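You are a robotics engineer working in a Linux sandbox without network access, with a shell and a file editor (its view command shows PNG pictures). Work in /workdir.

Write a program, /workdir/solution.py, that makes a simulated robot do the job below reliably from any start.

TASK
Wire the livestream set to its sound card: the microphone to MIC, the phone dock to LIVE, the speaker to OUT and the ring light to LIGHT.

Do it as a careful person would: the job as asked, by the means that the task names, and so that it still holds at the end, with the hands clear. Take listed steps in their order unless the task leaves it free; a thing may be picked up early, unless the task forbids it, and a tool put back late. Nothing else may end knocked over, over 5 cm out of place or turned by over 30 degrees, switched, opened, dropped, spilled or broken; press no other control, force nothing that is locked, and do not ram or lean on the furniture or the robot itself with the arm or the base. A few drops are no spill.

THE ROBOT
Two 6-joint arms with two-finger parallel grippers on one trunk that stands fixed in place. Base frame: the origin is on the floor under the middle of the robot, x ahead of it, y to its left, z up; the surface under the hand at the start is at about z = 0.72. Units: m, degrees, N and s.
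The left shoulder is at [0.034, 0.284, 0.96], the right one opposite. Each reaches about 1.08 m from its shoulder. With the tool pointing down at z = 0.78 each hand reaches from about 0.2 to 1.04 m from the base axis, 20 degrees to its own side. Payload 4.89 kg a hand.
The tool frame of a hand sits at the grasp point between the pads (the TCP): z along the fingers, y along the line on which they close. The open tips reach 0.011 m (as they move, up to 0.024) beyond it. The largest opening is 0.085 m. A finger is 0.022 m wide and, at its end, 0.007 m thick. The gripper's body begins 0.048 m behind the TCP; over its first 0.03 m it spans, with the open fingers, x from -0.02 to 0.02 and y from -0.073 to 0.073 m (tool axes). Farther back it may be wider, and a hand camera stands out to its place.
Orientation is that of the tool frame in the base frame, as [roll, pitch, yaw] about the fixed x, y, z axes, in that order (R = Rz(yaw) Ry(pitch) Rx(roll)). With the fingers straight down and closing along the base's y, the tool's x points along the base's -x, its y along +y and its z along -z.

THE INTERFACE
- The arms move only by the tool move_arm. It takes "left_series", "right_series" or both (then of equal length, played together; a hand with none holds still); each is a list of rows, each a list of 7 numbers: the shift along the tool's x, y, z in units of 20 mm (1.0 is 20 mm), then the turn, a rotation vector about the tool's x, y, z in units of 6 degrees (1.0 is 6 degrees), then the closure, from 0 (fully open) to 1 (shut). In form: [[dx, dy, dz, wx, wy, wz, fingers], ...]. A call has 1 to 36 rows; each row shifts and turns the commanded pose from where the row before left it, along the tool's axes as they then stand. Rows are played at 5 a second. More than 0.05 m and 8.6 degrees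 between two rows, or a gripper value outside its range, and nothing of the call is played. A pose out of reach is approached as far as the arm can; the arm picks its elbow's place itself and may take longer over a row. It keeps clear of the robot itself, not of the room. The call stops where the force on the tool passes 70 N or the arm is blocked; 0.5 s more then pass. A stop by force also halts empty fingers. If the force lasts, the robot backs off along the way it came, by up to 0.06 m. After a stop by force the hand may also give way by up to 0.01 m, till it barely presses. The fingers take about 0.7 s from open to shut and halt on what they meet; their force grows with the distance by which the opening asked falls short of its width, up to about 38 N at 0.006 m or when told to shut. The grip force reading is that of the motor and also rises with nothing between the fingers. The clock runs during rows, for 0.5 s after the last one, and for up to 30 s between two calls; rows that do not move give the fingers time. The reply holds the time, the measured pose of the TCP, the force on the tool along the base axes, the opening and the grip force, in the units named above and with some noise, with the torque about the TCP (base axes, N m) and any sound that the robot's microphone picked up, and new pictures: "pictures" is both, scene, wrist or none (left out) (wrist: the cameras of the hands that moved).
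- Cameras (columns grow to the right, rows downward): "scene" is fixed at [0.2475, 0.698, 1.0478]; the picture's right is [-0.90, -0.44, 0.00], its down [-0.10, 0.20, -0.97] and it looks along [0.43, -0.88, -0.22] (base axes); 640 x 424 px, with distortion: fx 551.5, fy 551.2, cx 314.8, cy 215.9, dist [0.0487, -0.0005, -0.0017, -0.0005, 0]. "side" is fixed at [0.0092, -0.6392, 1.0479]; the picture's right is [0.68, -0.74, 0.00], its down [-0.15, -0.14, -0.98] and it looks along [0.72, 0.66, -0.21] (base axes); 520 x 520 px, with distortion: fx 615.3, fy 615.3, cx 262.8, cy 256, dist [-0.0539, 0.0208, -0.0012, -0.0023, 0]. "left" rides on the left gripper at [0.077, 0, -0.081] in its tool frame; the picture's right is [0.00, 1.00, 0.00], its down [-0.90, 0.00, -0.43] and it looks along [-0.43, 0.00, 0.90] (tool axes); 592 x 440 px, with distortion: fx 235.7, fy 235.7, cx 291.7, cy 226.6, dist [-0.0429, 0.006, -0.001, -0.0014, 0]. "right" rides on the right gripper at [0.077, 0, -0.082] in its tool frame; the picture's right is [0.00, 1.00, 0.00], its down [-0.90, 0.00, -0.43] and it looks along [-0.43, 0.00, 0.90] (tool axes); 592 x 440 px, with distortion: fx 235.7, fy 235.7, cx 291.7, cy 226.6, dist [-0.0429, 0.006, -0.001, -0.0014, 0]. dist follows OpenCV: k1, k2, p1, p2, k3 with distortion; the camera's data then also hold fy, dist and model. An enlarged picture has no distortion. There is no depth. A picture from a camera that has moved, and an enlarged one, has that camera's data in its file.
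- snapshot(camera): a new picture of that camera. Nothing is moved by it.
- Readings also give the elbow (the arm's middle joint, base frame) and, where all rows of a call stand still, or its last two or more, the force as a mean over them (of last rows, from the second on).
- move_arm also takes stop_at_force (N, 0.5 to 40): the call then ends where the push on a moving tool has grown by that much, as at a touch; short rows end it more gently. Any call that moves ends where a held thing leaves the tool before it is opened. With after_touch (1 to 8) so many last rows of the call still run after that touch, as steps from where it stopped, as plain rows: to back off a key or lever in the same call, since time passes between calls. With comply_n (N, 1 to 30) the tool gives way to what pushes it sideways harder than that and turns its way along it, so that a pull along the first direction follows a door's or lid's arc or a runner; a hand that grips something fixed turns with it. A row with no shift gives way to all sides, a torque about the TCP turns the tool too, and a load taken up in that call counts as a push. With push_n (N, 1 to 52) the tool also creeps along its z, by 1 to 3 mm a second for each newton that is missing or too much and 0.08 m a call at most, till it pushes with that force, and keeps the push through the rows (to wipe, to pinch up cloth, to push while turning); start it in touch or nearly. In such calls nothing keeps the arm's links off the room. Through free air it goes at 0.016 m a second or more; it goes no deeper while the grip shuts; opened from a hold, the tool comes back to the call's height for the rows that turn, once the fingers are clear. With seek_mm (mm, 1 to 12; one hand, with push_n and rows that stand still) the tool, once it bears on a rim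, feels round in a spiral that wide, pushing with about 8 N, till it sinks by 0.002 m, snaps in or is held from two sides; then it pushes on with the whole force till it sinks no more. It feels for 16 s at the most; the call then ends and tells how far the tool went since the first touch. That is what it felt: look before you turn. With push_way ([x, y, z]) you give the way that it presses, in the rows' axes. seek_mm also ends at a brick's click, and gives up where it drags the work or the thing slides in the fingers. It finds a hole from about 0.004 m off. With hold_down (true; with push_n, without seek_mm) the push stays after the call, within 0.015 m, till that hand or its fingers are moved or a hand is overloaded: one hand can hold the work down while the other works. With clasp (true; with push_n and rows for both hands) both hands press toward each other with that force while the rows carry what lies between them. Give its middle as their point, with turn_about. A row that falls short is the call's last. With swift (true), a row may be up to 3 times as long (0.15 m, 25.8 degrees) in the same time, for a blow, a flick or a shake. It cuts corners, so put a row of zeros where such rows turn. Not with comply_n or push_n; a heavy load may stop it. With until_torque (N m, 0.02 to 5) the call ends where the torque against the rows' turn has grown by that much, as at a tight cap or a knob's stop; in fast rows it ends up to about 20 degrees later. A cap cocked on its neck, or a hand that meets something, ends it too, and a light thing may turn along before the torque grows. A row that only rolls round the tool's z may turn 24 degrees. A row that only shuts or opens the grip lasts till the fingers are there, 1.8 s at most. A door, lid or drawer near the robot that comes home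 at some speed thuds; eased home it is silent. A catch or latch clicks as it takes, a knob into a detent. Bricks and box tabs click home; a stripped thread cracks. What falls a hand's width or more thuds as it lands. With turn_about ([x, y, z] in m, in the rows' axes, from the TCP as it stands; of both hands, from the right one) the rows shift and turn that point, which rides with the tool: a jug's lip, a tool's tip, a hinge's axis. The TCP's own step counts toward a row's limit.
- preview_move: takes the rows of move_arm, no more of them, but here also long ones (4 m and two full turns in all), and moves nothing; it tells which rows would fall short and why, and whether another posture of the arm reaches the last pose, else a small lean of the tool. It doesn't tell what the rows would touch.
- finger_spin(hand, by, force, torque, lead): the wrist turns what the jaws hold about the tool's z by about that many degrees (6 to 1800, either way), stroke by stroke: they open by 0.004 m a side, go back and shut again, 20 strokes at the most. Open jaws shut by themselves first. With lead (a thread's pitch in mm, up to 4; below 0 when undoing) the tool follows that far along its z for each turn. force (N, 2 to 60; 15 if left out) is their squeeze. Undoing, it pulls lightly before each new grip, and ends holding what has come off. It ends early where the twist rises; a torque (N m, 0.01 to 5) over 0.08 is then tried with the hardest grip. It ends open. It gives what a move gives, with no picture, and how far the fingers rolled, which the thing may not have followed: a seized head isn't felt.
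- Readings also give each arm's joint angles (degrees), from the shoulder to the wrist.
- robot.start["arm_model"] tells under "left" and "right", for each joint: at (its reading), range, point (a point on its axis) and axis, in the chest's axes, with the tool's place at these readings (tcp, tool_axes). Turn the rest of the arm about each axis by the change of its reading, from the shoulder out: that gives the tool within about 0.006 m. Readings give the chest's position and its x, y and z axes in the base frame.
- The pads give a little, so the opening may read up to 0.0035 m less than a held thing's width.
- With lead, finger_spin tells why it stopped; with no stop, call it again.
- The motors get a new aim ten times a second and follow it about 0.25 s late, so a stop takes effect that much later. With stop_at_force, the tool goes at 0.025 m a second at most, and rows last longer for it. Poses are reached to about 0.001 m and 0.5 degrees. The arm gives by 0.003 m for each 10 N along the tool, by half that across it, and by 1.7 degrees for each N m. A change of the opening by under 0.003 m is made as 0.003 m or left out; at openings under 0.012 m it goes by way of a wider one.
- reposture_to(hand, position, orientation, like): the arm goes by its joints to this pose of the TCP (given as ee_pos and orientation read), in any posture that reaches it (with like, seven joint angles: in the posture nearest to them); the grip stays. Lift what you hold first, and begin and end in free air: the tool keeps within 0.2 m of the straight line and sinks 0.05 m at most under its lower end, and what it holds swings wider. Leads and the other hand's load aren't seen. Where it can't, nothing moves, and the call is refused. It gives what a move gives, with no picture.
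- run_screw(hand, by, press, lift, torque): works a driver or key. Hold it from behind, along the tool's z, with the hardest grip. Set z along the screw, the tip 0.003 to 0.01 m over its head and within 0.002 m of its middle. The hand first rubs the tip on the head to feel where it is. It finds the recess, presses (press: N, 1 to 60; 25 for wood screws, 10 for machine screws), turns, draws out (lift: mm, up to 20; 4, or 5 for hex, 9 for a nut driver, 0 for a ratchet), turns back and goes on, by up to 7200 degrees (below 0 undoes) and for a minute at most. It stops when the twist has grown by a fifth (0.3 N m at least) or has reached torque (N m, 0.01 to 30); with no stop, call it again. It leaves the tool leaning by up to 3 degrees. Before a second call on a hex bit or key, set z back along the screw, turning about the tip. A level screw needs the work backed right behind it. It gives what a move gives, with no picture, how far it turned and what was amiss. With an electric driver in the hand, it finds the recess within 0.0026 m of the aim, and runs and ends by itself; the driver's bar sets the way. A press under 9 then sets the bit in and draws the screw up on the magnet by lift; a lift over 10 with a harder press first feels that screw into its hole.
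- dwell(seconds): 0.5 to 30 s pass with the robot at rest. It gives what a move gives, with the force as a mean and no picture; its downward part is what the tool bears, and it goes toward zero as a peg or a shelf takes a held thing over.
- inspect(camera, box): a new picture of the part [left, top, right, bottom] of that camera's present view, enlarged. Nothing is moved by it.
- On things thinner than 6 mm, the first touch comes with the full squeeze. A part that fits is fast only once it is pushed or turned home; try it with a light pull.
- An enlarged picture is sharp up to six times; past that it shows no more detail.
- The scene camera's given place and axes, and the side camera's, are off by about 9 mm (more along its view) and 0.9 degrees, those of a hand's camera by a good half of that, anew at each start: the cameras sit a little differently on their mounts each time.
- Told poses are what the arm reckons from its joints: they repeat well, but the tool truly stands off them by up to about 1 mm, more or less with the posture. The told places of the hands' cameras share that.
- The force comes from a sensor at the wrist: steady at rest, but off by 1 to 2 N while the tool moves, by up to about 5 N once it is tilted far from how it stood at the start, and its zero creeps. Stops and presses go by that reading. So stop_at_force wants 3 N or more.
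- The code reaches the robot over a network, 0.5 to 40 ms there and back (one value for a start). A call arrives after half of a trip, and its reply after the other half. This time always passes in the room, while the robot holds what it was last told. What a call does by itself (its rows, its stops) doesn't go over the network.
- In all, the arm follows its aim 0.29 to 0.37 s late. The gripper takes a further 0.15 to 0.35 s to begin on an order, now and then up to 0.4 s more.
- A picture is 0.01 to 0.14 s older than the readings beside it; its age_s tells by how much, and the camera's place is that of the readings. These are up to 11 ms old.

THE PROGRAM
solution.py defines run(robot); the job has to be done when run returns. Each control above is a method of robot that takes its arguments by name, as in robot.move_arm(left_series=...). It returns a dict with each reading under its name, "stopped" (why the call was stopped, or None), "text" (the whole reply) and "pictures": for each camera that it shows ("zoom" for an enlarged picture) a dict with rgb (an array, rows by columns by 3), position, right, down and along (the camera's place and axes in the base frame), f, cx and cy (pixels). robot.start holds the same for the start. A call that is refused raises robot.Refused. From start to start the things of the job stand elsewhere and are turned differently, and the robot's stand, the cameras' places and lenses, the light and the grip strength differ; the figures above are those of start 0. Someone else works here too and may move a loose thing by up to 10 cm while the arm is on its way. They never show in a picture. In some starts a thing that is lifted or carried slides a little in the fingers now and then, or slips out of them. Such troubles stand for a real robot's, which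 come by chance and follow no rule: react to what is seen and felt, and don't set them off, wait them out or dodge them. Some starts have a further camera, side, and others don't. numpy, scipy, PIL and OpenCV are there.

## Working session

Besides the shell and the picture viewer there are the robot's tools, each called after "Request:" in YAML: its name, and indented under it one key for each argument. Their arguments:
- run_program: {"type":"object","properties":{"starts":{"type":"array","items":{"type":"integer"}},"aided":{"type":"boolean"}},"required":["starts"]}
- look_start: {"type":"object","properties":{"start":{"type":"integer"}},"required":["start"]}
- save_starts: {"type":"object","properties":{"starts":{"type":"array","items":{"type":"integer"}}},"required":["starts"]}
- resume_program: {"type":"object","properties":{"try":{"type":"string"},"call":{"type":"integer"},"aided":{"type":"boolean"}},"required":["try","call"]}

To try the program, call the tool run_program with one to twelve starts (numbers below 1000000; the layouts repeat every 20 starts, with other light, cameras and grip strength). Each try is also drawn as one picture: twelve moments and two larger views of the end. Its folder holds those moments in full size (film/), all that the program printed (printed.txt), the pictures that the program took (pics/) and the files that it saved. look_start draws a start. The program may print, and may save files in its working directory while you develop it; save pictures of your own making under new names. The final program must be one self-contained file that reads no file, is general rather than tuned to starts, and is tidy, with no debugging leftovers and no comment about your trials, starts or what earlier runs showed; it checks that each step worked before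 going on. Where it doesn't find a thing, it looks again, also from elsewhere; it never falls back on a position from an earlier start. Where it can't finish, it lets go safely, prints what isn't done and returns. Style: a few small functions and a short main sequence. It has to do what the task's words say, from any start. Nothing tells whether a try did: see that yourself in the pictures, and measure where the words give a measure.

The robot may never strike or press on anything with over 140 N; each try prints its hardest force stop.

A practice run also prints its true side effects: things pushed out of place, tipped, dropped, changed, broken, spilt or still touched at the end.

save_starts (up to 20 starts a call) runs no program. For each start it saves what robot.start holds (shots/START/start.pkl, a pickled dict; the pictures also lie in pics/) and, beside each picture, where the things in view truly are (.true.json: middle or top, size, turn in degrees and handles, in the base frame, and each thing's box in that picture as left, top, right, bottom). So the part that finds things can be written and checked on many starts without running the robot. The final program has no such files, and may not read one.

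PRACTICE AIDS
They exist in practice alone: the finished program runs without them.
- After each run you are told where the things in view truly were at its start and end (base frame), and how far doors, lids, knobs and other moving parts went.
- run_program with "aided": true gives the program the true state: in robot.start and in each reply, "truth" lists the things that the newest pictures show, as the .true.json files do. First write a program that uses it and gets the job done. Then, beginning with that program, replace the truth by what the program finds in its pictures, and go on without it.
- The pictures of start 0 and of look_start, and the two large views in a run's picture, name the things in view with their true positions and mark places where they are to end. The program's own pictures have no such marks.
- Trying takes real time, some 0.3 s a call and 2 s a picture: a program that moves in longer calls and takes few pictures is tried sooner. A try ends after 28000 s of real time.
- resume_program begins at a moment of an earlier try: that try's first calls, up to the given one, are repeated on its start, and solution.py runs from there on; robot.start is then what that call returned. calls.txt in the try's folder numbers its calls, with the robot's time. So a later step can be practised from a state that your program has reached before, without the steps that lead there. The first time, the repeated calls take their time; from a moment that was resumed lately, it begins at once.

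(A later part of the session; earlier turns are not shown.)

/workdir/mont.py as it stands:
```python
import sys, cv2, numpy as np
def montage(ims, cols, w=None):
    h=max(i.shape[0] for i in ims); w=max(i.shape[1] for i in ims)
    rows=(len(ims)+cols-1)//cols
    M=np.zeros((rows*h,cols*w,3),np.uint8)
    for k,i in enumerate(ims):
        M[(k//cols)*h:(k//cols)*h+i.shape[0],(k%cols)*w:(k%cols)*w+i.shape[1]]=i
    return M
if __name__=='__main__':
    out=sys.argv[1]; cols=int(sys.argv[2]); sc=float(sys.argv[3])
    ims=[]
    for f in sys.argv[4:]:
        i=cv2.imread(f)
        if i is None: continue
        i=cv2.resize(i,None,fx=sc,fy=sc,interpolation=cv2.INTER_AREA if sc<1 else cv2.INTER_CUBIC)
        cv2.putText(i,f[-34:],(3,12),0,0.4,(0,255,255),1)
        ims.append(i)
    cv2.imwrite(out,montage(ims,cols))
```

View /workdir/v/a.png

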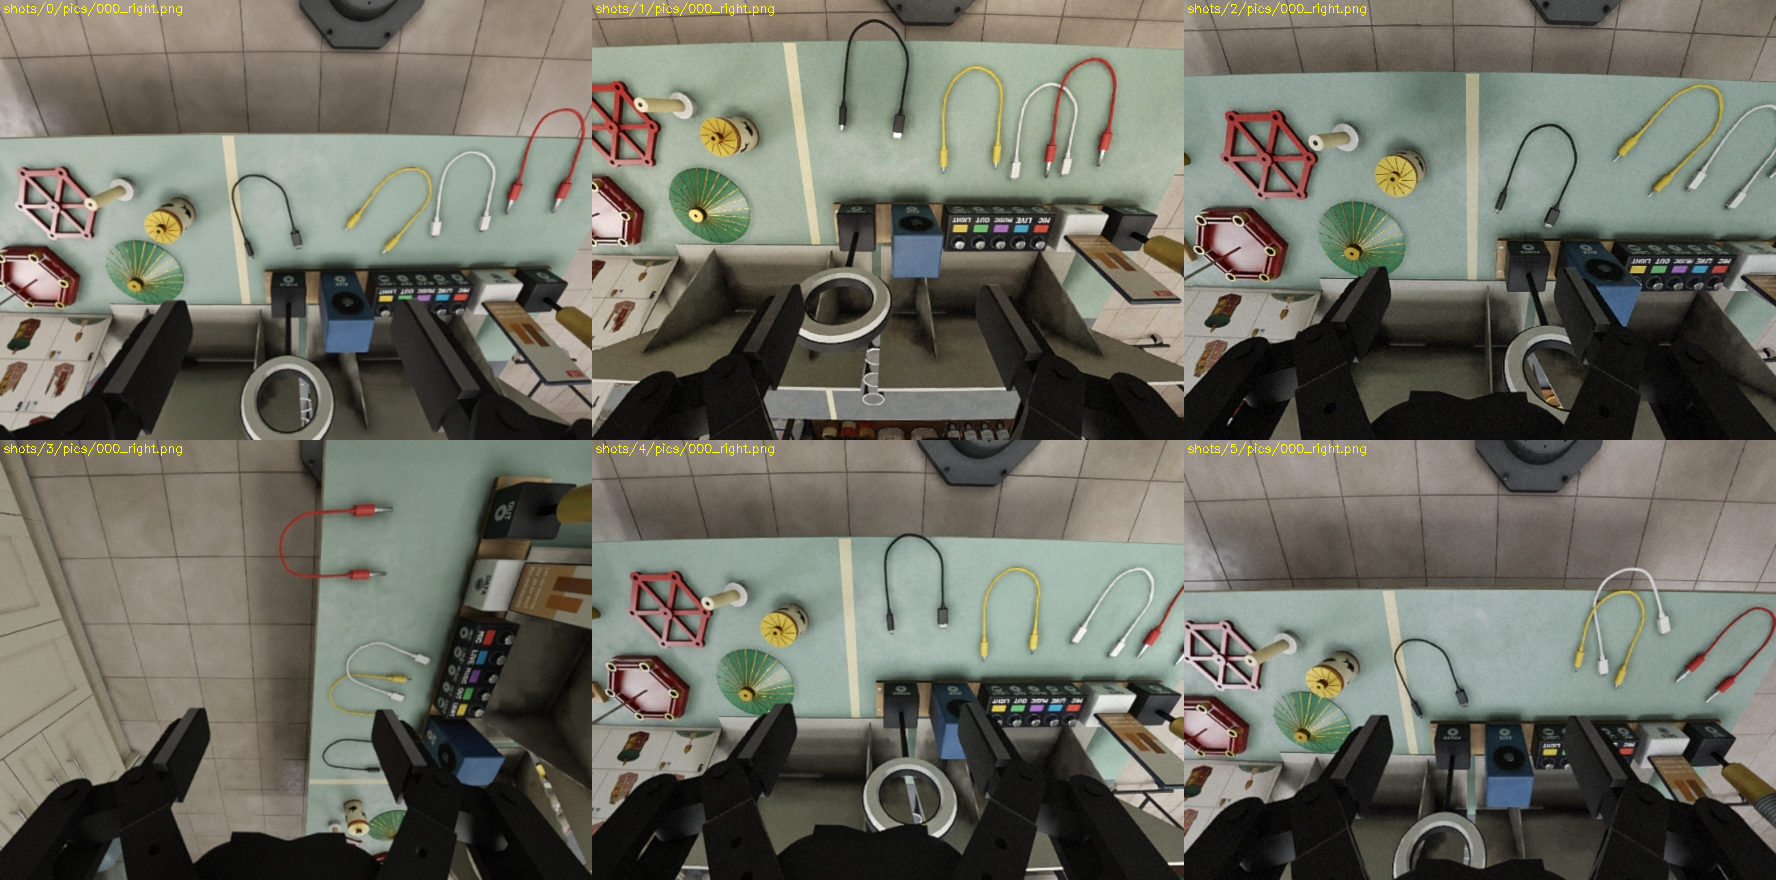

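View /workdir/v/b.png

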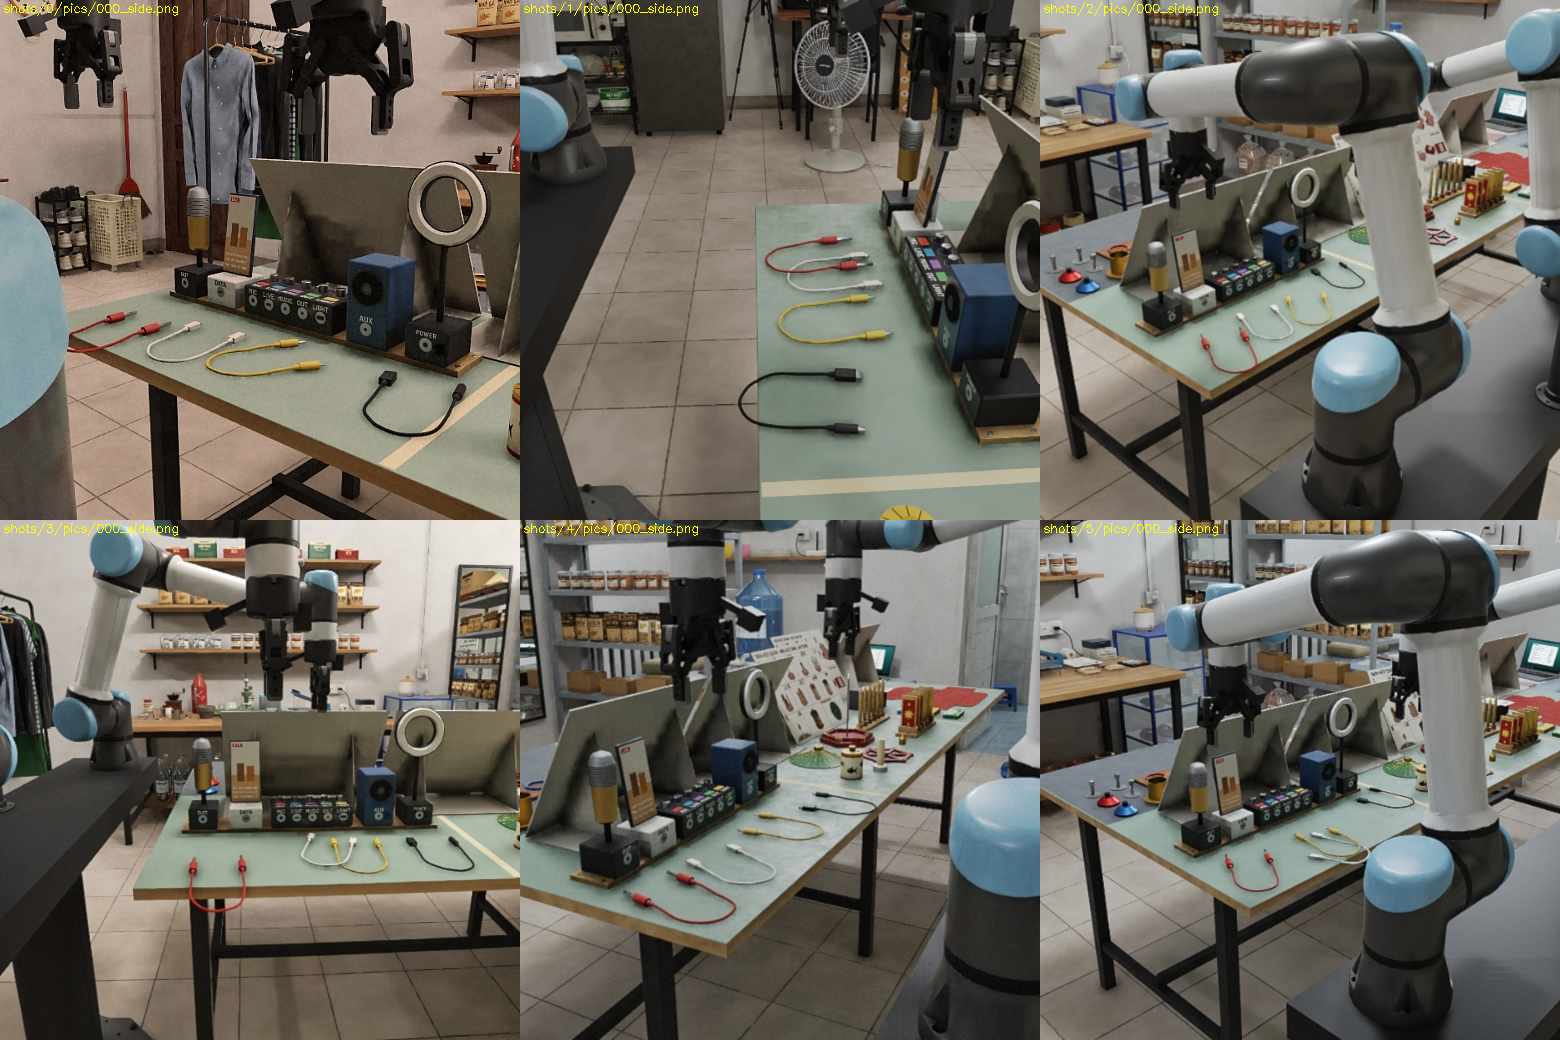

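```bash
cd /workdir; python3 -c "
import pickle,json,glob
for s in range(20):
    d=pickle.load(open(f'shots/{s}/start.pkl','rb'))
    print('==',s,d['left_ee_pos'],d['left_orientation'],d['right_ee_pos'],d['right_orientation'],d['chest position'], d['left_joint angles'], d['right_joint angles'])
    seen={}
    for f in glob.glob(f'shots/{s}/pics/*.true.json'):
        for t in json.load(open(f))['things']:
            seen[(t['name'],tuple(t['centre']))]=t
    print('   ',' | '.join(f'{k[0][:3]} {k[1][0]:.3f} {k[1][1]:.3f} {k[1][2]:.3f} {t[\"yaw\"]+90:.0f}' for k,t in sorted(seen.items()) if 'plug' in k[0]))
    print('   ',set(k[0] for k in seen if 'plug' not in k[0] and 'lead' not in k[0]), [(c,p['f'],p['rgb'].shape[:2]) for c,p in d['pictures'].items()])
"; python3 mont.py v/a.png 4 0.8 shots/{6,7,8,9,10,11,12,13,14,15,16,17}/pics/000_left.png; python3 mont.py v/b.png 4 0.75 shots/{6,7,8,9,10,11,12,13,14,15,16,17}/pics/000_scene.png
```

```text
== 0 [0.5258, 0.1931, 1.085] [-180.0, 0.0, 179.8] [0.5393, -0.257, 1.0507] [-180.0, 0.1, -180.0] [-0.0, -0.0002, 0.9601] [11.0, 1.7, 0.0, 96.8, 98.5, 90.0, 10.8] [3.4, 0.9, 0.0, 102.7, 103.7, 90.0, 3.4]
    bla 0.676 -0.246 0.725 14 | bla 0.698 -0.335 0.726 14 | red 0.592 0.228 0.727 2 | red 0.595 0.137 0.727 2 | whi 0.643 0.103 0.725 7 | whi 0.654 0.011 0.725 7 | yel 0.641 -0.148 0.726 -32 | yel 0.690 -0.071 0.726 -32
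    {'electric candle', 'shadow drum'} [('scene', 551.5, (424, 640)), ('right', 235.7, (440, 592)), ('left', 235.7, (440, 592)), ('side', 615.3, (520, 520))]
== 1 [0.5935, 0.3215, 1.054] [180.0, 0.2, 179.8] [0.6214, -0.1594, 1.0689] [179.9, 0.0, -180.0] [0.0, 0.0, 0.96] [-3.8, 5.8, 0.0, 97.1, 103.0, 90.0, -4.0] [12.4, 15.9, 0.0, 82.6, 98.6, 89.9, 12.4]
    bla 0.548 -0.232 0.726 -7 | bla 0.560 -0.141 0.725 -7 | red 0.592 0.219 0.727 6 | red 0.614 0.127 0.727 6 | whi 0.623 0.162 0.725 5 | whi 0.632 0.070 0.725 5 | yel 0.608 0.032 0.726 5 | yel 0.617 -0.060 0.726 5
    {'phin leaflet', 'shadow drum'} [('scene', 570.0, (424, 640)), ('right', 235.7, (440, 592)), ('left', 235.7, (440, 592)), ('side', 563.0, (520, 520))]
== 2 [0.6499, 0.223, 1.063] [-180.0, 0.0, -180.0] [0.6227, -0.3497, 1.008] [180.0, 0.0, 180.0] [0.0, -0.0001, 0.9597] [6.0, 16.5, 0.0, 82.7, 99.2, 90.0, 6.0] [-6.5, 10.9, 0.0, 98.0, 108.9, 90.0, -6.5]
    bla 0.677 -0.309 0.726 -16 | bla 0.703 -0.221 0.725 -17 | red 0.601 0.147 0.727 -26 | red 0.642 0.229 0.727 -27 | whi 0.636 0.008 0.725 -20 | whi 0.668 0.095 0.725 -20 | yel 0.590 -0.125 0.726 -36 | yel 0.645 -0.051 0.726 -36
    {'electric candle', 'green lantern roof', 'sweets tray leaflet', 'shadow drum'} [('scene', 502.9, (424, 640)), ('right', 235.7, (440, 592)), ('left', 235.7, (440, 592)), ('side', 658.9, (520, 520))]
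== 3 [0.6353, 0.1468, 0.9994] [-180.0, 0.0, 180.0] [0.4996, -0.2543, 1.0563] [180.0, 0.0, 180.0] [-0.0001, -0.0, 0.9602] [13.3, 20.4, 0.0, 86.9, 107.4, 90.0, 13.3] [4.1, -4.4, 0.0, 107.0, 102.6, 90.0, 4.1]
    bla 0.813 -0.039 0.725 87 | bla 0.905 -0.044 0.726 87 | red 0.357 -0.133 0.727 93 | red 0.449 -0.128 0.727 93 | whi 0.601 -0.001 0.725 70 | whi 0.688 -0.032 0.725 70 | yel 0.645 -0.034 0.726 86 | yel 0.737 -0.040 0.726 86
    {'gold phin cup', 'phin leaflet', 'small coffee glass', 'red phin cup'} [('scene', 561.8, (424, 640)), ('right', 235.7, (440, 592)), ('left', 235.7, (440, 592)), ('side', 436.6, (520, 520))]
== 4 [0.5223, 0.2033, 1.0488] [-180.0, 0.0, 180.0] [0.5378, -0.3471, 1.0445] [180.0, 0.0, 180.0] [-0.0, 0.0, 0.9599] [9.9, 1.7, 0.0, 102.2, 103.9, 90.0, 9.9] [-7.4, -2.1, 0.0, 106.6, 104.5, 90.0, -7.4]
    bla 0.567 -0.241 0.725 7 | bla 0.578 -0.332 0.726 7 | red 0.612 0.160 0.727 -11 | red 0.630 0.250 0.727 -11 | whi 0.597 0.014 0.725 -18 | whi 0.625 0.102 0.725 -18 | yel 0.614 -0.066 0.726 9 | yel 0.629 -0.157 0.726 9
    {'electric candle', 'green lantern roof', 'shadow drum'} [('scene', 542.1, (424, 640)), ('right', 235.7, (440, 592)), ('left', 235.7, (440, 592)), ('side', 658.9, (520, 520))]
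== 5 [0.6111, 0.2738, 1.0408] [180.0, 0.0, -180.0] [0.5167, -0.2167, 1.0199] [-180.0, 0.0, 180.0] [-0.0, 0.0, 0.9602] [1.3, 10.0, 0.0, 94.1, 104.2, 90.0, 1.2] [8.4, 1.2, 0.0, 107.0, 108.3, 90.0, 8.4]
    bla 0.688 -0.244 0.725 17 | bla 0.716 -0.332 0.726 18 | red 0.626 0.168 0.727 -29 | red 0.671 0.248 0.727 -29 | whi 0.545 0.093 0.725 28 | whi 0.622 0.008 0.725 18 | yel 0.611 -0.040 0.726 -1 | yel 0.647 0.043 0.726 -6
    {'electric candle', 'shadow drum'} [('scene', 570.0, (424, 640)), ('right', 235.7, (440, 592)), ('left', 235.7, (440, 592)), ('side', 658.9, (520, 520))]
== 6 [0.5169, 0.2171, 1.0472] [180.0, 0.0, -180.0] [0.6727, -0.3111, 1.0092] [-180.0, 0.0, -180.0] [0.0, 0.0, 0.9599] [8.4, 0.2, 0.0, 104.0, 104.2, 90.0, 8.4] [-2.4, 18.1, 0.0, 88.6, 106.7, 90.0, -2.3]
    bla 0.568 -0.277 0.726 -34 | bla 0.607 -0.190 0.725 -36 | red 0.662 0.192 0.727 -21 | red 0.695 0.278 0.727 -21 | whi 0.652 -0.005 0.725 3 | whi 0.657 -0.097 0.725 2 | yel 0.615 -0.045 0.726 202 | yel 0.619 -0.104 0.732 126
    {'electric candle', 'green lantern roof', 'sweets tray leaflet', 'shadow drum'} [('scene', 570.0, (424, 640)), ('right', 235.7, (440, 592)), ('left', 235.7, (440, 592)), ('side', 485.4, (520, 520))]
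== 7 [0.6008, 0.24, 1.0209] [-180.0, 0.1, 180.0] [0.5114, -0.2294, 1.0996] [180.0, 0.0, -180.0] [-0.0001, -0.0001, 0.9599] [4.8, 10.7, 0.0, 96.3, 107.1, 90.0, 4.8] [7.0, -2.5, 0.0, 98.8, 96.4, 90.0, 7.0]
    bla 0.683 -0.181 0.725 7 | bla 0.694 -0.272 0.726 7 | red 0.648 0.325 0.727 31 | red 0.695 0.246 0.727 31 | whi 0.689 0.075 0.725 4 | whi 0.696 -0.017 0.725 4 | yel 0.613 -0.056 0.726 -26 | yel 0.655 0.025 0.726 -25
    {'electric candle', 'shadow drum'} [('scene', 570.0, (424, 640)), ('right', 235.7, (440, 592)), ('left', 235.7, (440, 592)), ('side', 556.4, (520, 520))]
== 8 [0.5378, 0.1587, 1.0241] [-180.0, 0.1, 179.8] [0.7107, -0.3529, 1.0067] [-179.9, 0.0, 180.0] [0.0001, 0.0, 0.96] [14.5, 7.2, 0.0, 100.0, 107.3, 90.0, 14.3] [-5.9, 22.5, 0.0, 82.9, 105.4, 90.1, -5.9]
    bla 0.672 -0.211 0.726 -4 | bla 0.678 -0.120 0.725 -4 | red 0.636 0.166 0.727 -2 | red 0.639 0.258 0.727 -2 | whi 0.693 0.063 0.725 3 | whi 0.698 -0.029 0.725 3 | yel 0.588 0.042 0.726 21 | yel 0.621 -0.044 0.726 21
    {'electric candle', 'green lantern roof', 'sweets tray leaflet', 'shadow drum'} [('scene', 570.0, (424, 640)), ('right', 235.7, (440, 592)), ('left', 235.7, (440, 592)), ('side', 568.6, (520, 520))]
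== 9 [0.5404, 0.1477, 1.079] [-180.0, 0.0, 180.0] [0.6519, -0.3723, 1.0608] [-179.9, 0.1, -179.8] [0.0002, 0.0001, 0.9599] [15.5, 6.6, 0.0, 92.4, 99.0, 90.0, 15.5] [-8.4, 12.6, 0.0, 88.0, 100.7, 90.1, -8.6]
    bla 0.805 -0.022 0.725 86 | bla 0.896 -0.029 0.726 86 | red 0.356 -0.086 0.727 75 | red 0.444 -0.110 0.727 75 | whi 0.605 -0.108 0.725 116 | whi 0.688 -0.067 0.725 116 | yel 0.622 -0.015 0.726 99 | yel 0.713 -0.001 0.726 99
    {'gold phin cup', 'phin leaflet'} [('scene', 570.0, (424, 640)), ('right', 235.7, (440, 592)), ('left', 235.7, (440, 592)), ('side', 570.4, (520, 520))]
== 10 [0.5802, 0.2348, 1.0255] [-180.0, 0.0, 180.0] [0.5231, -0.2022, 1.0059] [-180.0, 0.0, 180.0] [-0.0002, -0.0001, 0.9597] [5.6, 8.2, 0.0, 98.6, 106.8, 90.0, 5.5] [10.0, 3.6, 0.0, 106.8, 110.3, 90.0, 10.0]
    bla 0.628 -0.149 0.725 15 | bla 0.652 -0.238 0.726 15 | red 0.623 0.105 0.727 -7 | red 0.635 0.196 0.727 -7 | whi 0.696 -0.047 0.725 -1 | whi 0.698 0.045 0.725 -1 | yel 0.640 -0.067 0.726 0 | yel 0.640 0.025 0.726 1
    {'electric candle', 'shadow drum'} [('scene', 570.0, (424, 640)), ('right', 235.7, (440, 592)), ('left', 235.7, (440, 592)), ('side', 658.9, (520, 520))]
== 11 [0.5626, 0.193, 1.0616] [180.0, 0.0, -180.0] [0.5265, -0.193, 1.0965] [180.0, 0.0, 180.0] [-0.0, 0.0, 0.9599] [10.3, 6.9, 0.0, 94.6, 101.5, 90.0, 10.3] [11.0, 1.6, 0.0, 95.2, 96.8, 90.0, 11.0]
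    bla 0.652 -0.233 0.726 -30 | bla 0.698 -0.153 0.725 -30 | red 0.683 0.236 0.727 0 | red 0.684 0.144 0.727 0 | whi 0.692 0.022 0.725 1 | whi 0.692 0.114 0.725 1 | yel 0.643 -0.034 0.726 -3 | yel 0.648 0.058 0.726 -3
    {'shadow drum'} [('scene', 570.0, (424, 640)), ('right', 235.7, (440, 592)), ('left', 235.7, (440, 592)), ('side', 505.1, (520, 520))]
== 12 [0.5763, 0.2057, 0.9988] [-180.0, 0.0, 180.0] [0.6262, -0.3456, 1.0777] [-180.0, 0.0, 180.0] [0.0, 0.0001, 0.9599] [8.6, 10.2, 0.0, 100.3, 110.5, 90.0, 8.7] [-6.1, 9.2, 0.0, 89.6, 98.8, 90.0, -6.1]
    bla 0.582 -0.166 0.725 12 | bla 0.601 -0.256 0.726 12 | red 0.665 0.178 0.727 -12 | red 0.683 0.269 0.727 -12 | whi 0.698 0.067 0.725 7 | whi 0.709 -0.024 0.725 7 | yel 0.687 -0.158 0.726 -9 | yel 0.701 -0.067 0.726 -9
    {'electric candle', 'green lantern roof', 'sweets tray leaflet', 'shadow drum'} [('scene', 570.0, (424, 640)), ('right', 235.7, (440, 592)), ('left', 235.7, (440, 592)), ('side', 608.1, (520, 520))]
== 13 [0.5129, 0.2255, 1.0314] [-180.0, 0.0, 179.9] [0.5231, -0.2009, 1.0946] [-180.0, 0.0, -180.0] [-0.0002, 0.0001, 0.9601] [7.5, -0.2, 0.0, 106.7, 106.5, 90.0, 7.4] [10.1, 0.7, 0.0, 96.3, 97.1, 90.0, 10.1]
    bla 0.586 -0.131 0.725 30 | bla 0.633 -0.210 0.726 30 | red 0.594 0.185 0.727 3 | red 0.596 0.096 0.727 3 | whi 0.680 0.101 0.725 12 | whi 0.696 0.011 0.725 11 | yel 0.619 0.130 0.726 3 | yel 0.622 0.038 0.726 2
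    {'shadow drum'} [('scene', 570.0, (424, 640)), ('right', 235.7, (440, 592)), ('left', 235.7, (440, 592)), ('side', 505.7, (520, 520))]
== 14 [0.5379, 0.1574, 1.09] [-180.0, 0.0, -180.0] [0.5958, -0.2457, 1.0718] [180.0, 0.0, 179.9] [-0.0001, 0.0, 0.9599] [14.5, 5.4, 0.0, 92.1, 97.5, 90.0, 14.6] [4.3, 8.3, 0.0, 91.5, 99.7, 90.0, 4.3]
    bla 0.561 -0.168 0.725 10 | bla 0.577 -0.258 0.726 10 | red 0.641 0.169 0.727 -4 | red 0.648 0.261 0.727 -4 | whi 0.650 0.107 0.725 20 | whi 0.681 0.021 0.725 20 | yel 0.642 -0.064 0.726 3 | yel 0.646 -0.156 0.726 3
    {'electric candle', 'shadow drum'} [('scene', 514.0, (424, 640)), ('right', 235.7, (440, 592)), ('left', 235.7, (440, 592)), ('side', 658.9, (520, 520))]
== 15 [0.6625, 0.3447, 1.0631] [180.0, 0.0, 180.0] [0.6646, -0.369, 1.0198] [-179.8, 0.1, -180.0] [-0.0, -0.0001, 0.9601] [-5.6, 14.4, 0.0, 85.4, 99.8, 90.0, -5.6] [-7.9, 15.6, 0.0, 90.4, 106.1, 90.2, -7.9]
    bla 0.540 -0.152 0.725 18 | bla 0.569 -0.238 0.726 18 | red 0.661 0.076 0.727 -8 | red 0.674 0.167 0.727 -8 | whi 0.634 -0.001 0.725 9 | whi 0.649 -0.092 0.725 9 | yel 0.677 -0.145 0.726 -1 | yel 0.679 -0.053 0.726 -1
    {'electric candle', 'green lantern roof', 'sweets tray leaflet', 'shadow drum'} [('scene', 568.9, (424, 640)), ('right', 235.7, (440, 592)), ('left', 235.7, (440, 592)), ('side', 447.5, (520, 520))]
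== 16 [0.5071, 0.2392, 1.022] [-180.0, 0.0, 180.0] [0.6673, -0.2401, 0.9942] [-180.0, 0.0, -180.0] [-0.0001, -0.0001, 0.96] [5.9, -1.3, 0.0, 109.2, 107.9, 90.0, 5.9] [4.3, 20.2, 0.0, 88.1, 108.2, 90.0, 4.3]
    bla 0.616 -0.266 0.726 -22 | bla 0.650 -0.180 0.725 -22 | red 0.616 0.160 0.727 -3 | red 0.621 0.251 0.727 -3 | whi 0.688 0.069 0.725 -6 | whi 0.698 0.160 0.725 -7 | yel 0.611 0.052 0.726 2 | yel 0.615 -0.040 0.726 2
    {'electric candle', 'phin leaflet', 'sweets tray leaflet', 'shadow drum'} [('scene', 570.0, (424, 640)), ('right', 235.7, (440, 592)), ('left', 235.7, (440, 592)), ('side', 495.3, (520, 520))]
== 17 [0.675, 0.2807, 1.0298] [180.0, 0.0, 180.0] [0.6796, -0.3085, 1.077] [-180.0, 0.1, 180.0] [-0.0001, -0.0001, 0.9599] [0.5, 18.5, 0.0, 84.9, 103.5, 90.0, 0.5] [-2.1, 17.2, 0.0, 79.8, 97.0, 89.9, -2.1]
    bla 0.655 -0.350 0.726 -2 | bla 0.659 -0.258 0.725 -2 | red 0.623 0.218 0.727 13 | red 0.643 0.128 0.727 13 | whi 0.591 0.054 0.725 28 | whi 0.635 -0.027 0.725 28 | yel 0.676 -0.203 0.726 -16 | yel 0.701 -0.115 0.726 -16
    {'electric candle', 'sweets tray leaflet', 'shadow drum'} [('scene', 520.4, (424, 640)), ('right', 235.7, (440, 592)), ('left', 235.7, (440, 592)), ('side', 658.9, (520, 520))]
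== 18 [0.5443, 0.1342, 1.0627] [180.0, 0.0, -180.0] [0.6657, -0.3381, 1.0034] [-180.0, 0.1, -180.0] [0.0001, -0.0001, 0.9602] [16.8, 8.3, 0.0, 92.8, 101.2, 90.0, 16.8] [-5.0, 16.9, 0.0, 91.2, 108.2, 90.0, -5.0]
    bla 0.768 -0.042 0.725 85 | bla 0.859 -0.049 0.726 85 | red 0.450 -0.116 0.727 94 | red 0.541 -0.109 0.727 94 | whi 0.546 -0.037 0.725 102 | whi 0.636 -0.019 0.725 102 | yel 0.605 -0.100 0.726 108 | yel 0.693 -0.072 0.726 107
    {'gold phin cup', 'phin leaflet'} [('scene', 570.0, (424, 640)), ('right', 235.7, (440, 592)), ('left', 235.7, (440, 592)), ('side', 561.5, (520, 520))]
== 19 [0.6072, 0.1481, 1.0742] [180.0, 0.0, 180.0] [0.5305, -0.3312, 1.0299] [-180.0, -0.1, 179.9] [-0.0, -0.0001, 0.9599] [13.7, 14.7, 0.0, 83.3, 98.0, 90.0, 13.8] [-5.6, -2.1, 0.0, 108.8, 106.7, 90.0, -5.5]
    bla 0.771 -0.067 0.725 104 | bla 0.860 -0.044 0.726 104 | red 0.363 -0.100 0.727 84 | red 0.454 -0.110 0.727 84 | whi 0.522 -0.076 0.725 83 | whi 0.613 -0.087 0.725 83 | yel 0.620 -0.012 0.726 98 | yel 0.711 0.000 0.726 98
    {'phin leaflet', 'red phin cup'} [('scene', 570.0, (424, 640)), ('right', 235.7, (440, 592)), ('left', 235.7, (440, 592)), ('side', 470.8, (520, 520))]
```

View /workdir/v/a.png

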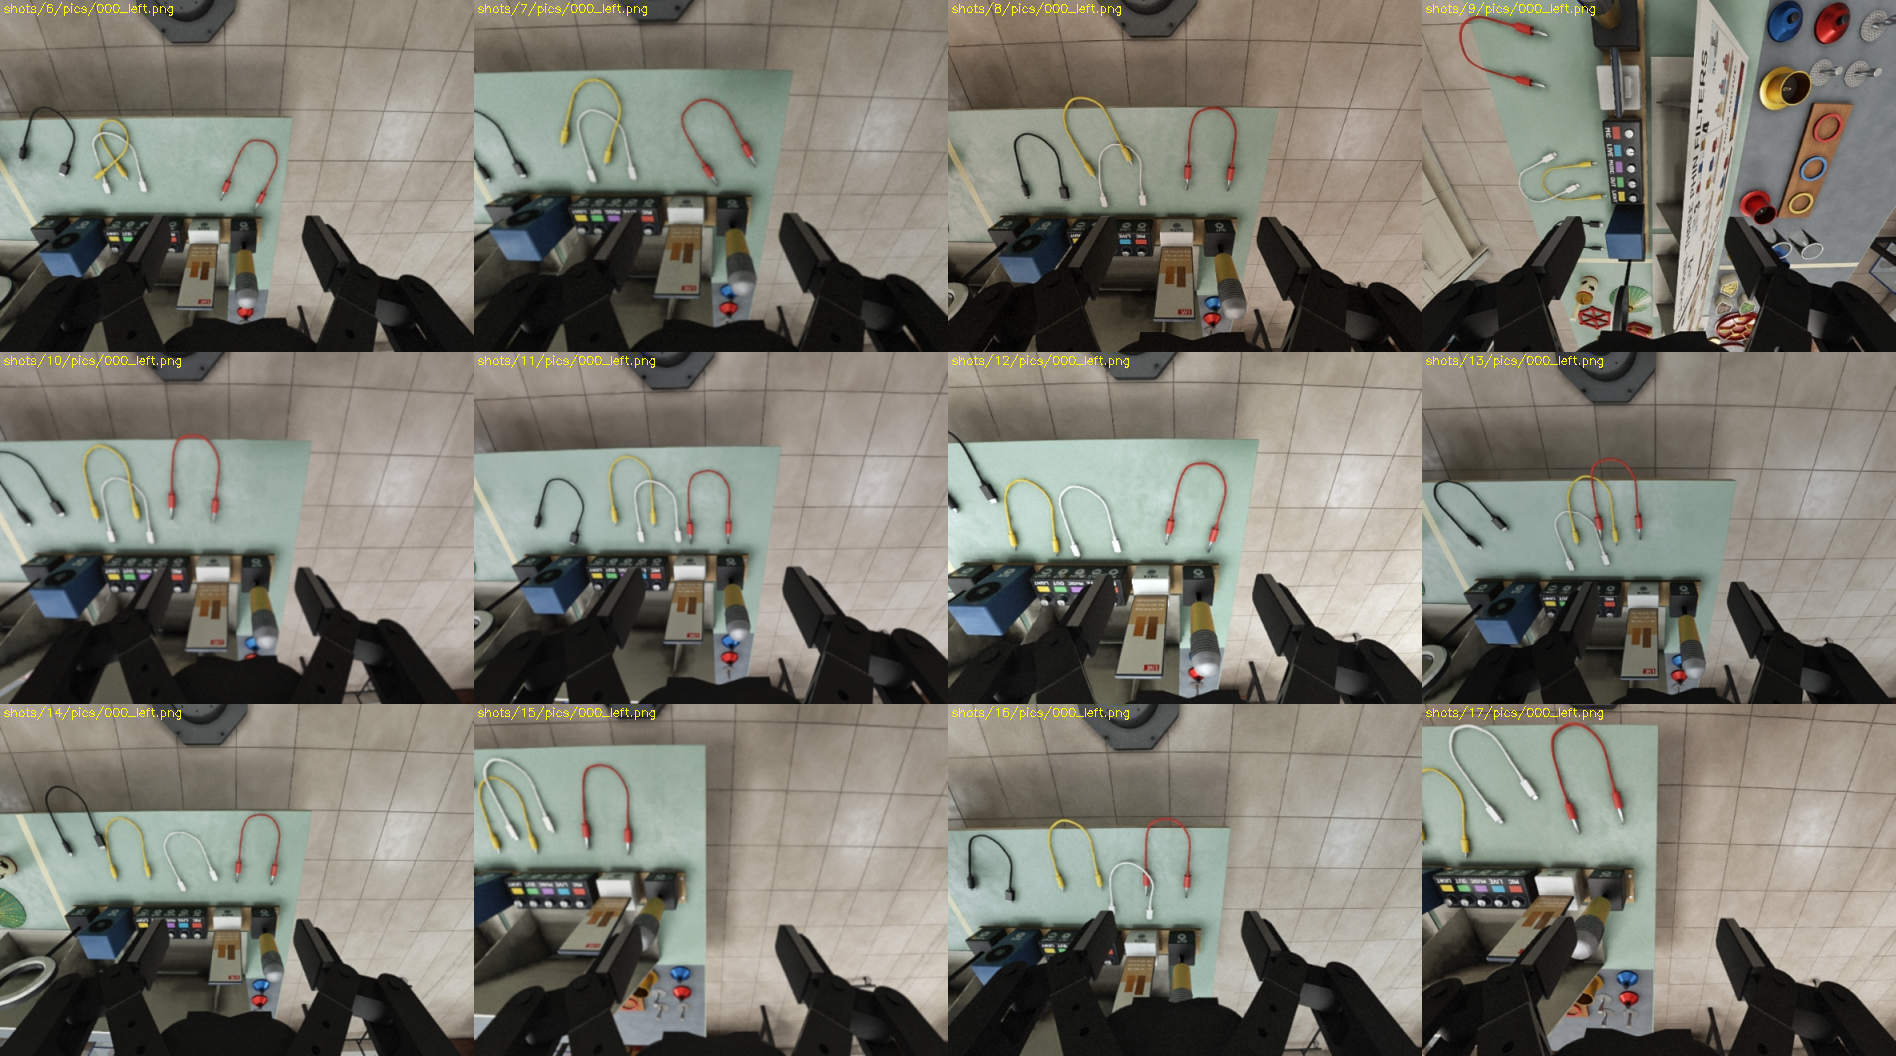

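```bash
cd /workdir; cat > explib.py <<'EOF'
import numpy as np, cv2, pickle, time
from scipy.spatial.transform import Rotation as Rot

def rot(rpy): return Rot.from_euler('xyz', rpy, degrees=True).as_matrix()
def tool_R(yaw, tilt=0.0, flip=False):
    """fingers down, leaning forward by tilt, heading yaw"""
    R = Rot.from_euler('z', yaw, degrees=True).as_matrix() @ Rot.from_euler('y', -tilt, degrees=True).as_matrix() @ np.diag([-1., 1, -1])
    return R @ np.diag([-1., -1, 1]) if flip else R
class Hand:
    def __init__(s, robot, side):
        s.robot, s.side, s.grip = robot, side, 0.0
        s.take(robot.start)
    def take(s, r):
        s.r = r
        s.p = np.array(r[s.side + '_ee_pos']); s.R = rot(r[s.side + '_orientation'])
        s.f = np.array(r[s.side + '_force']); s.gap = r[s.side + '_finger_gap']
        return r
    def rows(s, p, R, step=0.03, turn=7.0, start=None):
        p0, R0 = start or (s.p, s.R)
        w = Rot.from_matrix(R0.T @ R).as_rotvec()
        n = int(max(1, np.ceil(np.linalg.norm(p - p0) / step), np.ceil(np.degrees(np.linalg.norm(w)) / turn)))
        out = []
        for i in range(n):
            Ri = R0 @ Rot.from_rotvec(w * i / n).as_matrix()
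            out.append([*(Ri.T @ (p - p0) / n / 0.02), *(np.degrees(w) / n / 6), s.grip])
        return out
    def play(s, rows, **kw):
        for i in range(0, len(rows), 36):
            r = s.take(s.robot.move_arm(**{s.side + '_series': [[float(x) for x in r] for r in rows[i:i + 36]]}, **kw))
            if r['stopped']: print('stopped', r['stopped']); break
        return r
    def go(s, p, R=None, step=0.03, **kw):
        p = np.array(p, float); R = s.R if R is None else R
        r = s.play(s.rows(p, R, step), **kw)
        print(s.side, 'go', np.round(p, 4), 'err mm', np.round((s.p - p) * 1e3, 1), 'deg', np.round(np.degrees(Rot.from_matrix(R.T @ s.R).as_rotvec()), 2), 'f', s.f)
        return r
    def close(s, g, n=4, **kw):
        s.grip = g
        return s.play([[0, 0, 0, 0, 0, 0, g]] * n, **kw)
LOG = []
def keep(name, r, cam, hand=None):
    pic = r['pictures'][cam]
    LOG.append((name, pic, None if hand is None else (hand.p.copy(), hand.R.copy())))
    cv2.imwrite(name + '.png', pic['rgb'][..., ::-1])
    pickle.dump(LOG, open('log.pkl', 'wb'))
EOF
cat explib.py > solution.py; cat >> solution.py <<'EOF'
def run(robot):
    L, Rh = Hand(robot, 'left'), Hand(robot, 'right')
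    Rh.go([0.45, -0.45, 1.05])
    for i, y in enumerate([0.2, 0.1, 0.0, -0.1, -0.2]):
        if i == 0: L.go([0.6, y, 0.95], tool_R(0, 30))
        L.go([0.68, y, 0.82], tool_R(0, 30))
        r = robot.snapshot(camera='left'); keep(f'v{i}', r, 'left', L)
        if i==0: print(r['text']); print({k:v for k,v in r['pictures']['left'].items() if k!='rgb'})
        r = robot.inspect(camera='left', box=[196, 90, 396, 240]); keep(f'z{i}', r, 'zoom', L)
        if i==0: print(r['text']); print({k:(v if k!='rgb' else v.shape) for k,v in r['pictures']['zoom'].items()})
    r = robot.snapshot(camera='side'); keep('side', r, 'side')
    r = robot.inspect(camera='side', box=[150, 160, 500, 400]); keep('sidez', r, 'zoom')
EOF
```

```text
(no output)
```

Request:
run_program:
  starts: [0]

```text
start 0: the program ran to its end; ended at 13 s after 19 calls; force stops 0; side effects: none; picture: runs/003_start0/film.png
truly, at the start (base frame, m): red lead middle [0.495, 0.179, 0.723]; red plug middle [0.592, 0.228, 0.727], turned -88.0 degrees; red plug middle [0.595, 0.137, 0.727], turned -88.0 degrees; white lead middle [0.562, 0.047, 0.723]; white plug middle [0.643, 0.103, 0.725], turned -83.0 degrees; white plug middle [0.654, 0.011, 0.725], turned -83.0 degrees; yellow lead middle [0.588, -0.061, 0.723]; yellow plug middle [0.69, -0.071, 0.726], turned -122.0 degrees; yellow plug middle [0.641, -0.148, 0.726], turned -122.0 degrees; black lead middle [0.601, -0.312, 0.723]; black plug middle [0.676, -0.246, 0.725], turned -76.0 degrees; black plug middle [0.698, -0.335, 0.726], turned -76.0 degrees; shadow drum middle [0.62, -0.455, 0.759], turned -90.0 degrees; electric candle middle [0.575, -0.54, 0.762], turned -90.0 degrees
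truly, at the end (base frame, m): red lead middle [0.495, 0.179, 0.723]; red plug middle [0.592, 0.228, 0.727], turned -88.0 degrees; red plug middle [0.595, 0.137, 0.727], turned -88.0 degrees; white lead middle [0.562, 0.047, 0.723]; white plug middle [0.643, 0.103, 0.725], turned -83.0 degrees; white plug middle [0.654, 0.011, 0.725], turned -83.0 degrees; yellow lead middle [0.588, -0.061, 0.723]; yellow plug middle [0.69, -0.071, 0.726], turned -122.0 degrees; yellow plug middle [0.641, -0.148, 0.726], turned -122.0 degrees; black lead middle [0.601, -0.312, 0.723]; black plug middle [0.676, -0.246, 0.725], turned -76.0 degrees; black plug middle [0.698, -0.335, 0.726], turned -76.0 degrees; shadow drum middle [0.62, -0.455, 0.759], turned -90.0 degrees; phin leaflet middle [0.934, -0.01, 0.853], turned 90.0 degrees; electric candle middle [0.575, -0.54, 0.762], turned -90.0 degrees; sweets tray leaflet middle [0.934, -0.45, 0.853], turned 90.0 degrees
right go [ 0.45 -0.45  1.05] err mm [-0.8  0.3 -0.6] deg [-0.1 -0.  -0. ] f [0.  0.3 0. ]
left go [0.6  0.2  0.95] err mm [-0.2  0.6  0.1] deg [-0.05  0.2   0.26] f [-1.6 -1.1 -0.1]
left go [0.68 0.2  0.82] err mm [ 1.  -0.8 -0.5] deg [ 0.1  -0.2  -0.52] f [-1.8 -0.8  0. ]
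taken
{'position': array([0.573 , 0.198 , 0.8512]), 'right': array([-0.0064,  1.    , -0.0072]), 'down': array([0.5624, 0.0095, 0.8268]), 'along': array([ 0.8268,  0.0012, -0.5624]), 'f': 235.7, 'cx': 291.7, 'cy': 226.6, 'fy': 235.7, 'dist': array([-0.0429,  0.006 , -0.001 , -0.0014,  0.    ]), 'model': 'radial', 'age_s': 0.013}
2.90 times; it has an f, cx and cy of its own
{'position': array([0.5729, 0.198 , 0.8512]), 'right': array([-0.0063,  1.    , -0.0072]), 'down': array([0.562 , 0.0096, 0.827 ]), 'along': array([ 0.8271,  0.0012, -0.5621]), 'f': 683.5, 'cx': 282.1, 'cy': 404.6, 'age_s': 0.017, 'rgb': (444, 592, 3)}
left go [0.68 0.1  0.82] err mm [-0.9  0.4  0.2] deg [-0.1  -0.1   0.17] f [-0.6 -1.  -0.5]
left go [0.68 0.   0.82] err mm [ 0.2 -0.4  0.4] deg [-0.1  -0.1   0.17] f [-1.1 -1.3 -0.8]
left go [ 0.68 -0.1   0.82] err mm [-0.7  0.4 -0.4] deg [-0.   0.5  0. ] f [-1.3 -0.8 -0.4]
left go [ 0.68 -0.2   0.82] err mm [ 0.  -0.5  1.1] deg [ 0.2  -0.2  -0.17] f [-0.6 -0.3 -0.3]
```

```bash
cd /workdir; ls runs/003_start0 runs/003_start0/*/; cat runs/003_start0/calls.txt | head -8; cd runs/003_start0; python3 ../../mont.py ../../v/a.png 3 1 v0.png v1.png v2.png v3.png v4.png sidez.png;  python3 ../../mont.py ../../v/b.png 3 1 z0.png z1.png z2.png z3.png z4.png
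```

```text
runs/003_start0:
calls.txt
film
film.png
log.pkl
pics
printed.txt
side.png
sidez.png
solution.py
v0.png
v1.png
v2.png
v3.png
v4.png
z0.png
z1.png
z2.png
z3.png
z4.png

runs/003_start0/film/:
00_0s.png
01_0s.png
02_6s.png
03_6s.png
04_6s.png
05_6s.png
06_12s.png
07_12s.png
08_12s.png
09_12s.png
10_13s.png
11_13s.png

runs/003_start0/pics/:
000_left.json
000_left.png
000_right.json
000_right.png
000_scene.json
000_scene.png
000_side.json
000_side.png
005_left.json
005_left.png
006_zoom.json
006_zoom.png
008_left.json
008_left.png
009_zoom.json
009_zoom.png
011_left.json
011_left.png
012_zoom.json
012_zoom.png
014_left.json
014_left.png
015_zoom.json
015_zoom.png
018_left.json
018_left.png
019_zoom.json
019_zoom.png
020_side.json
020_side.png
021_zoom.json
021_zoom.png
1 2.3 s move_arm
2 4.2 s move_arm
3 6.0 s move_arm
4 6.1 s snapshot
5 6.1 s inspect
6 7.6 s move_arm
7 7.7 s snapshot
8 7.7 s inspect
```

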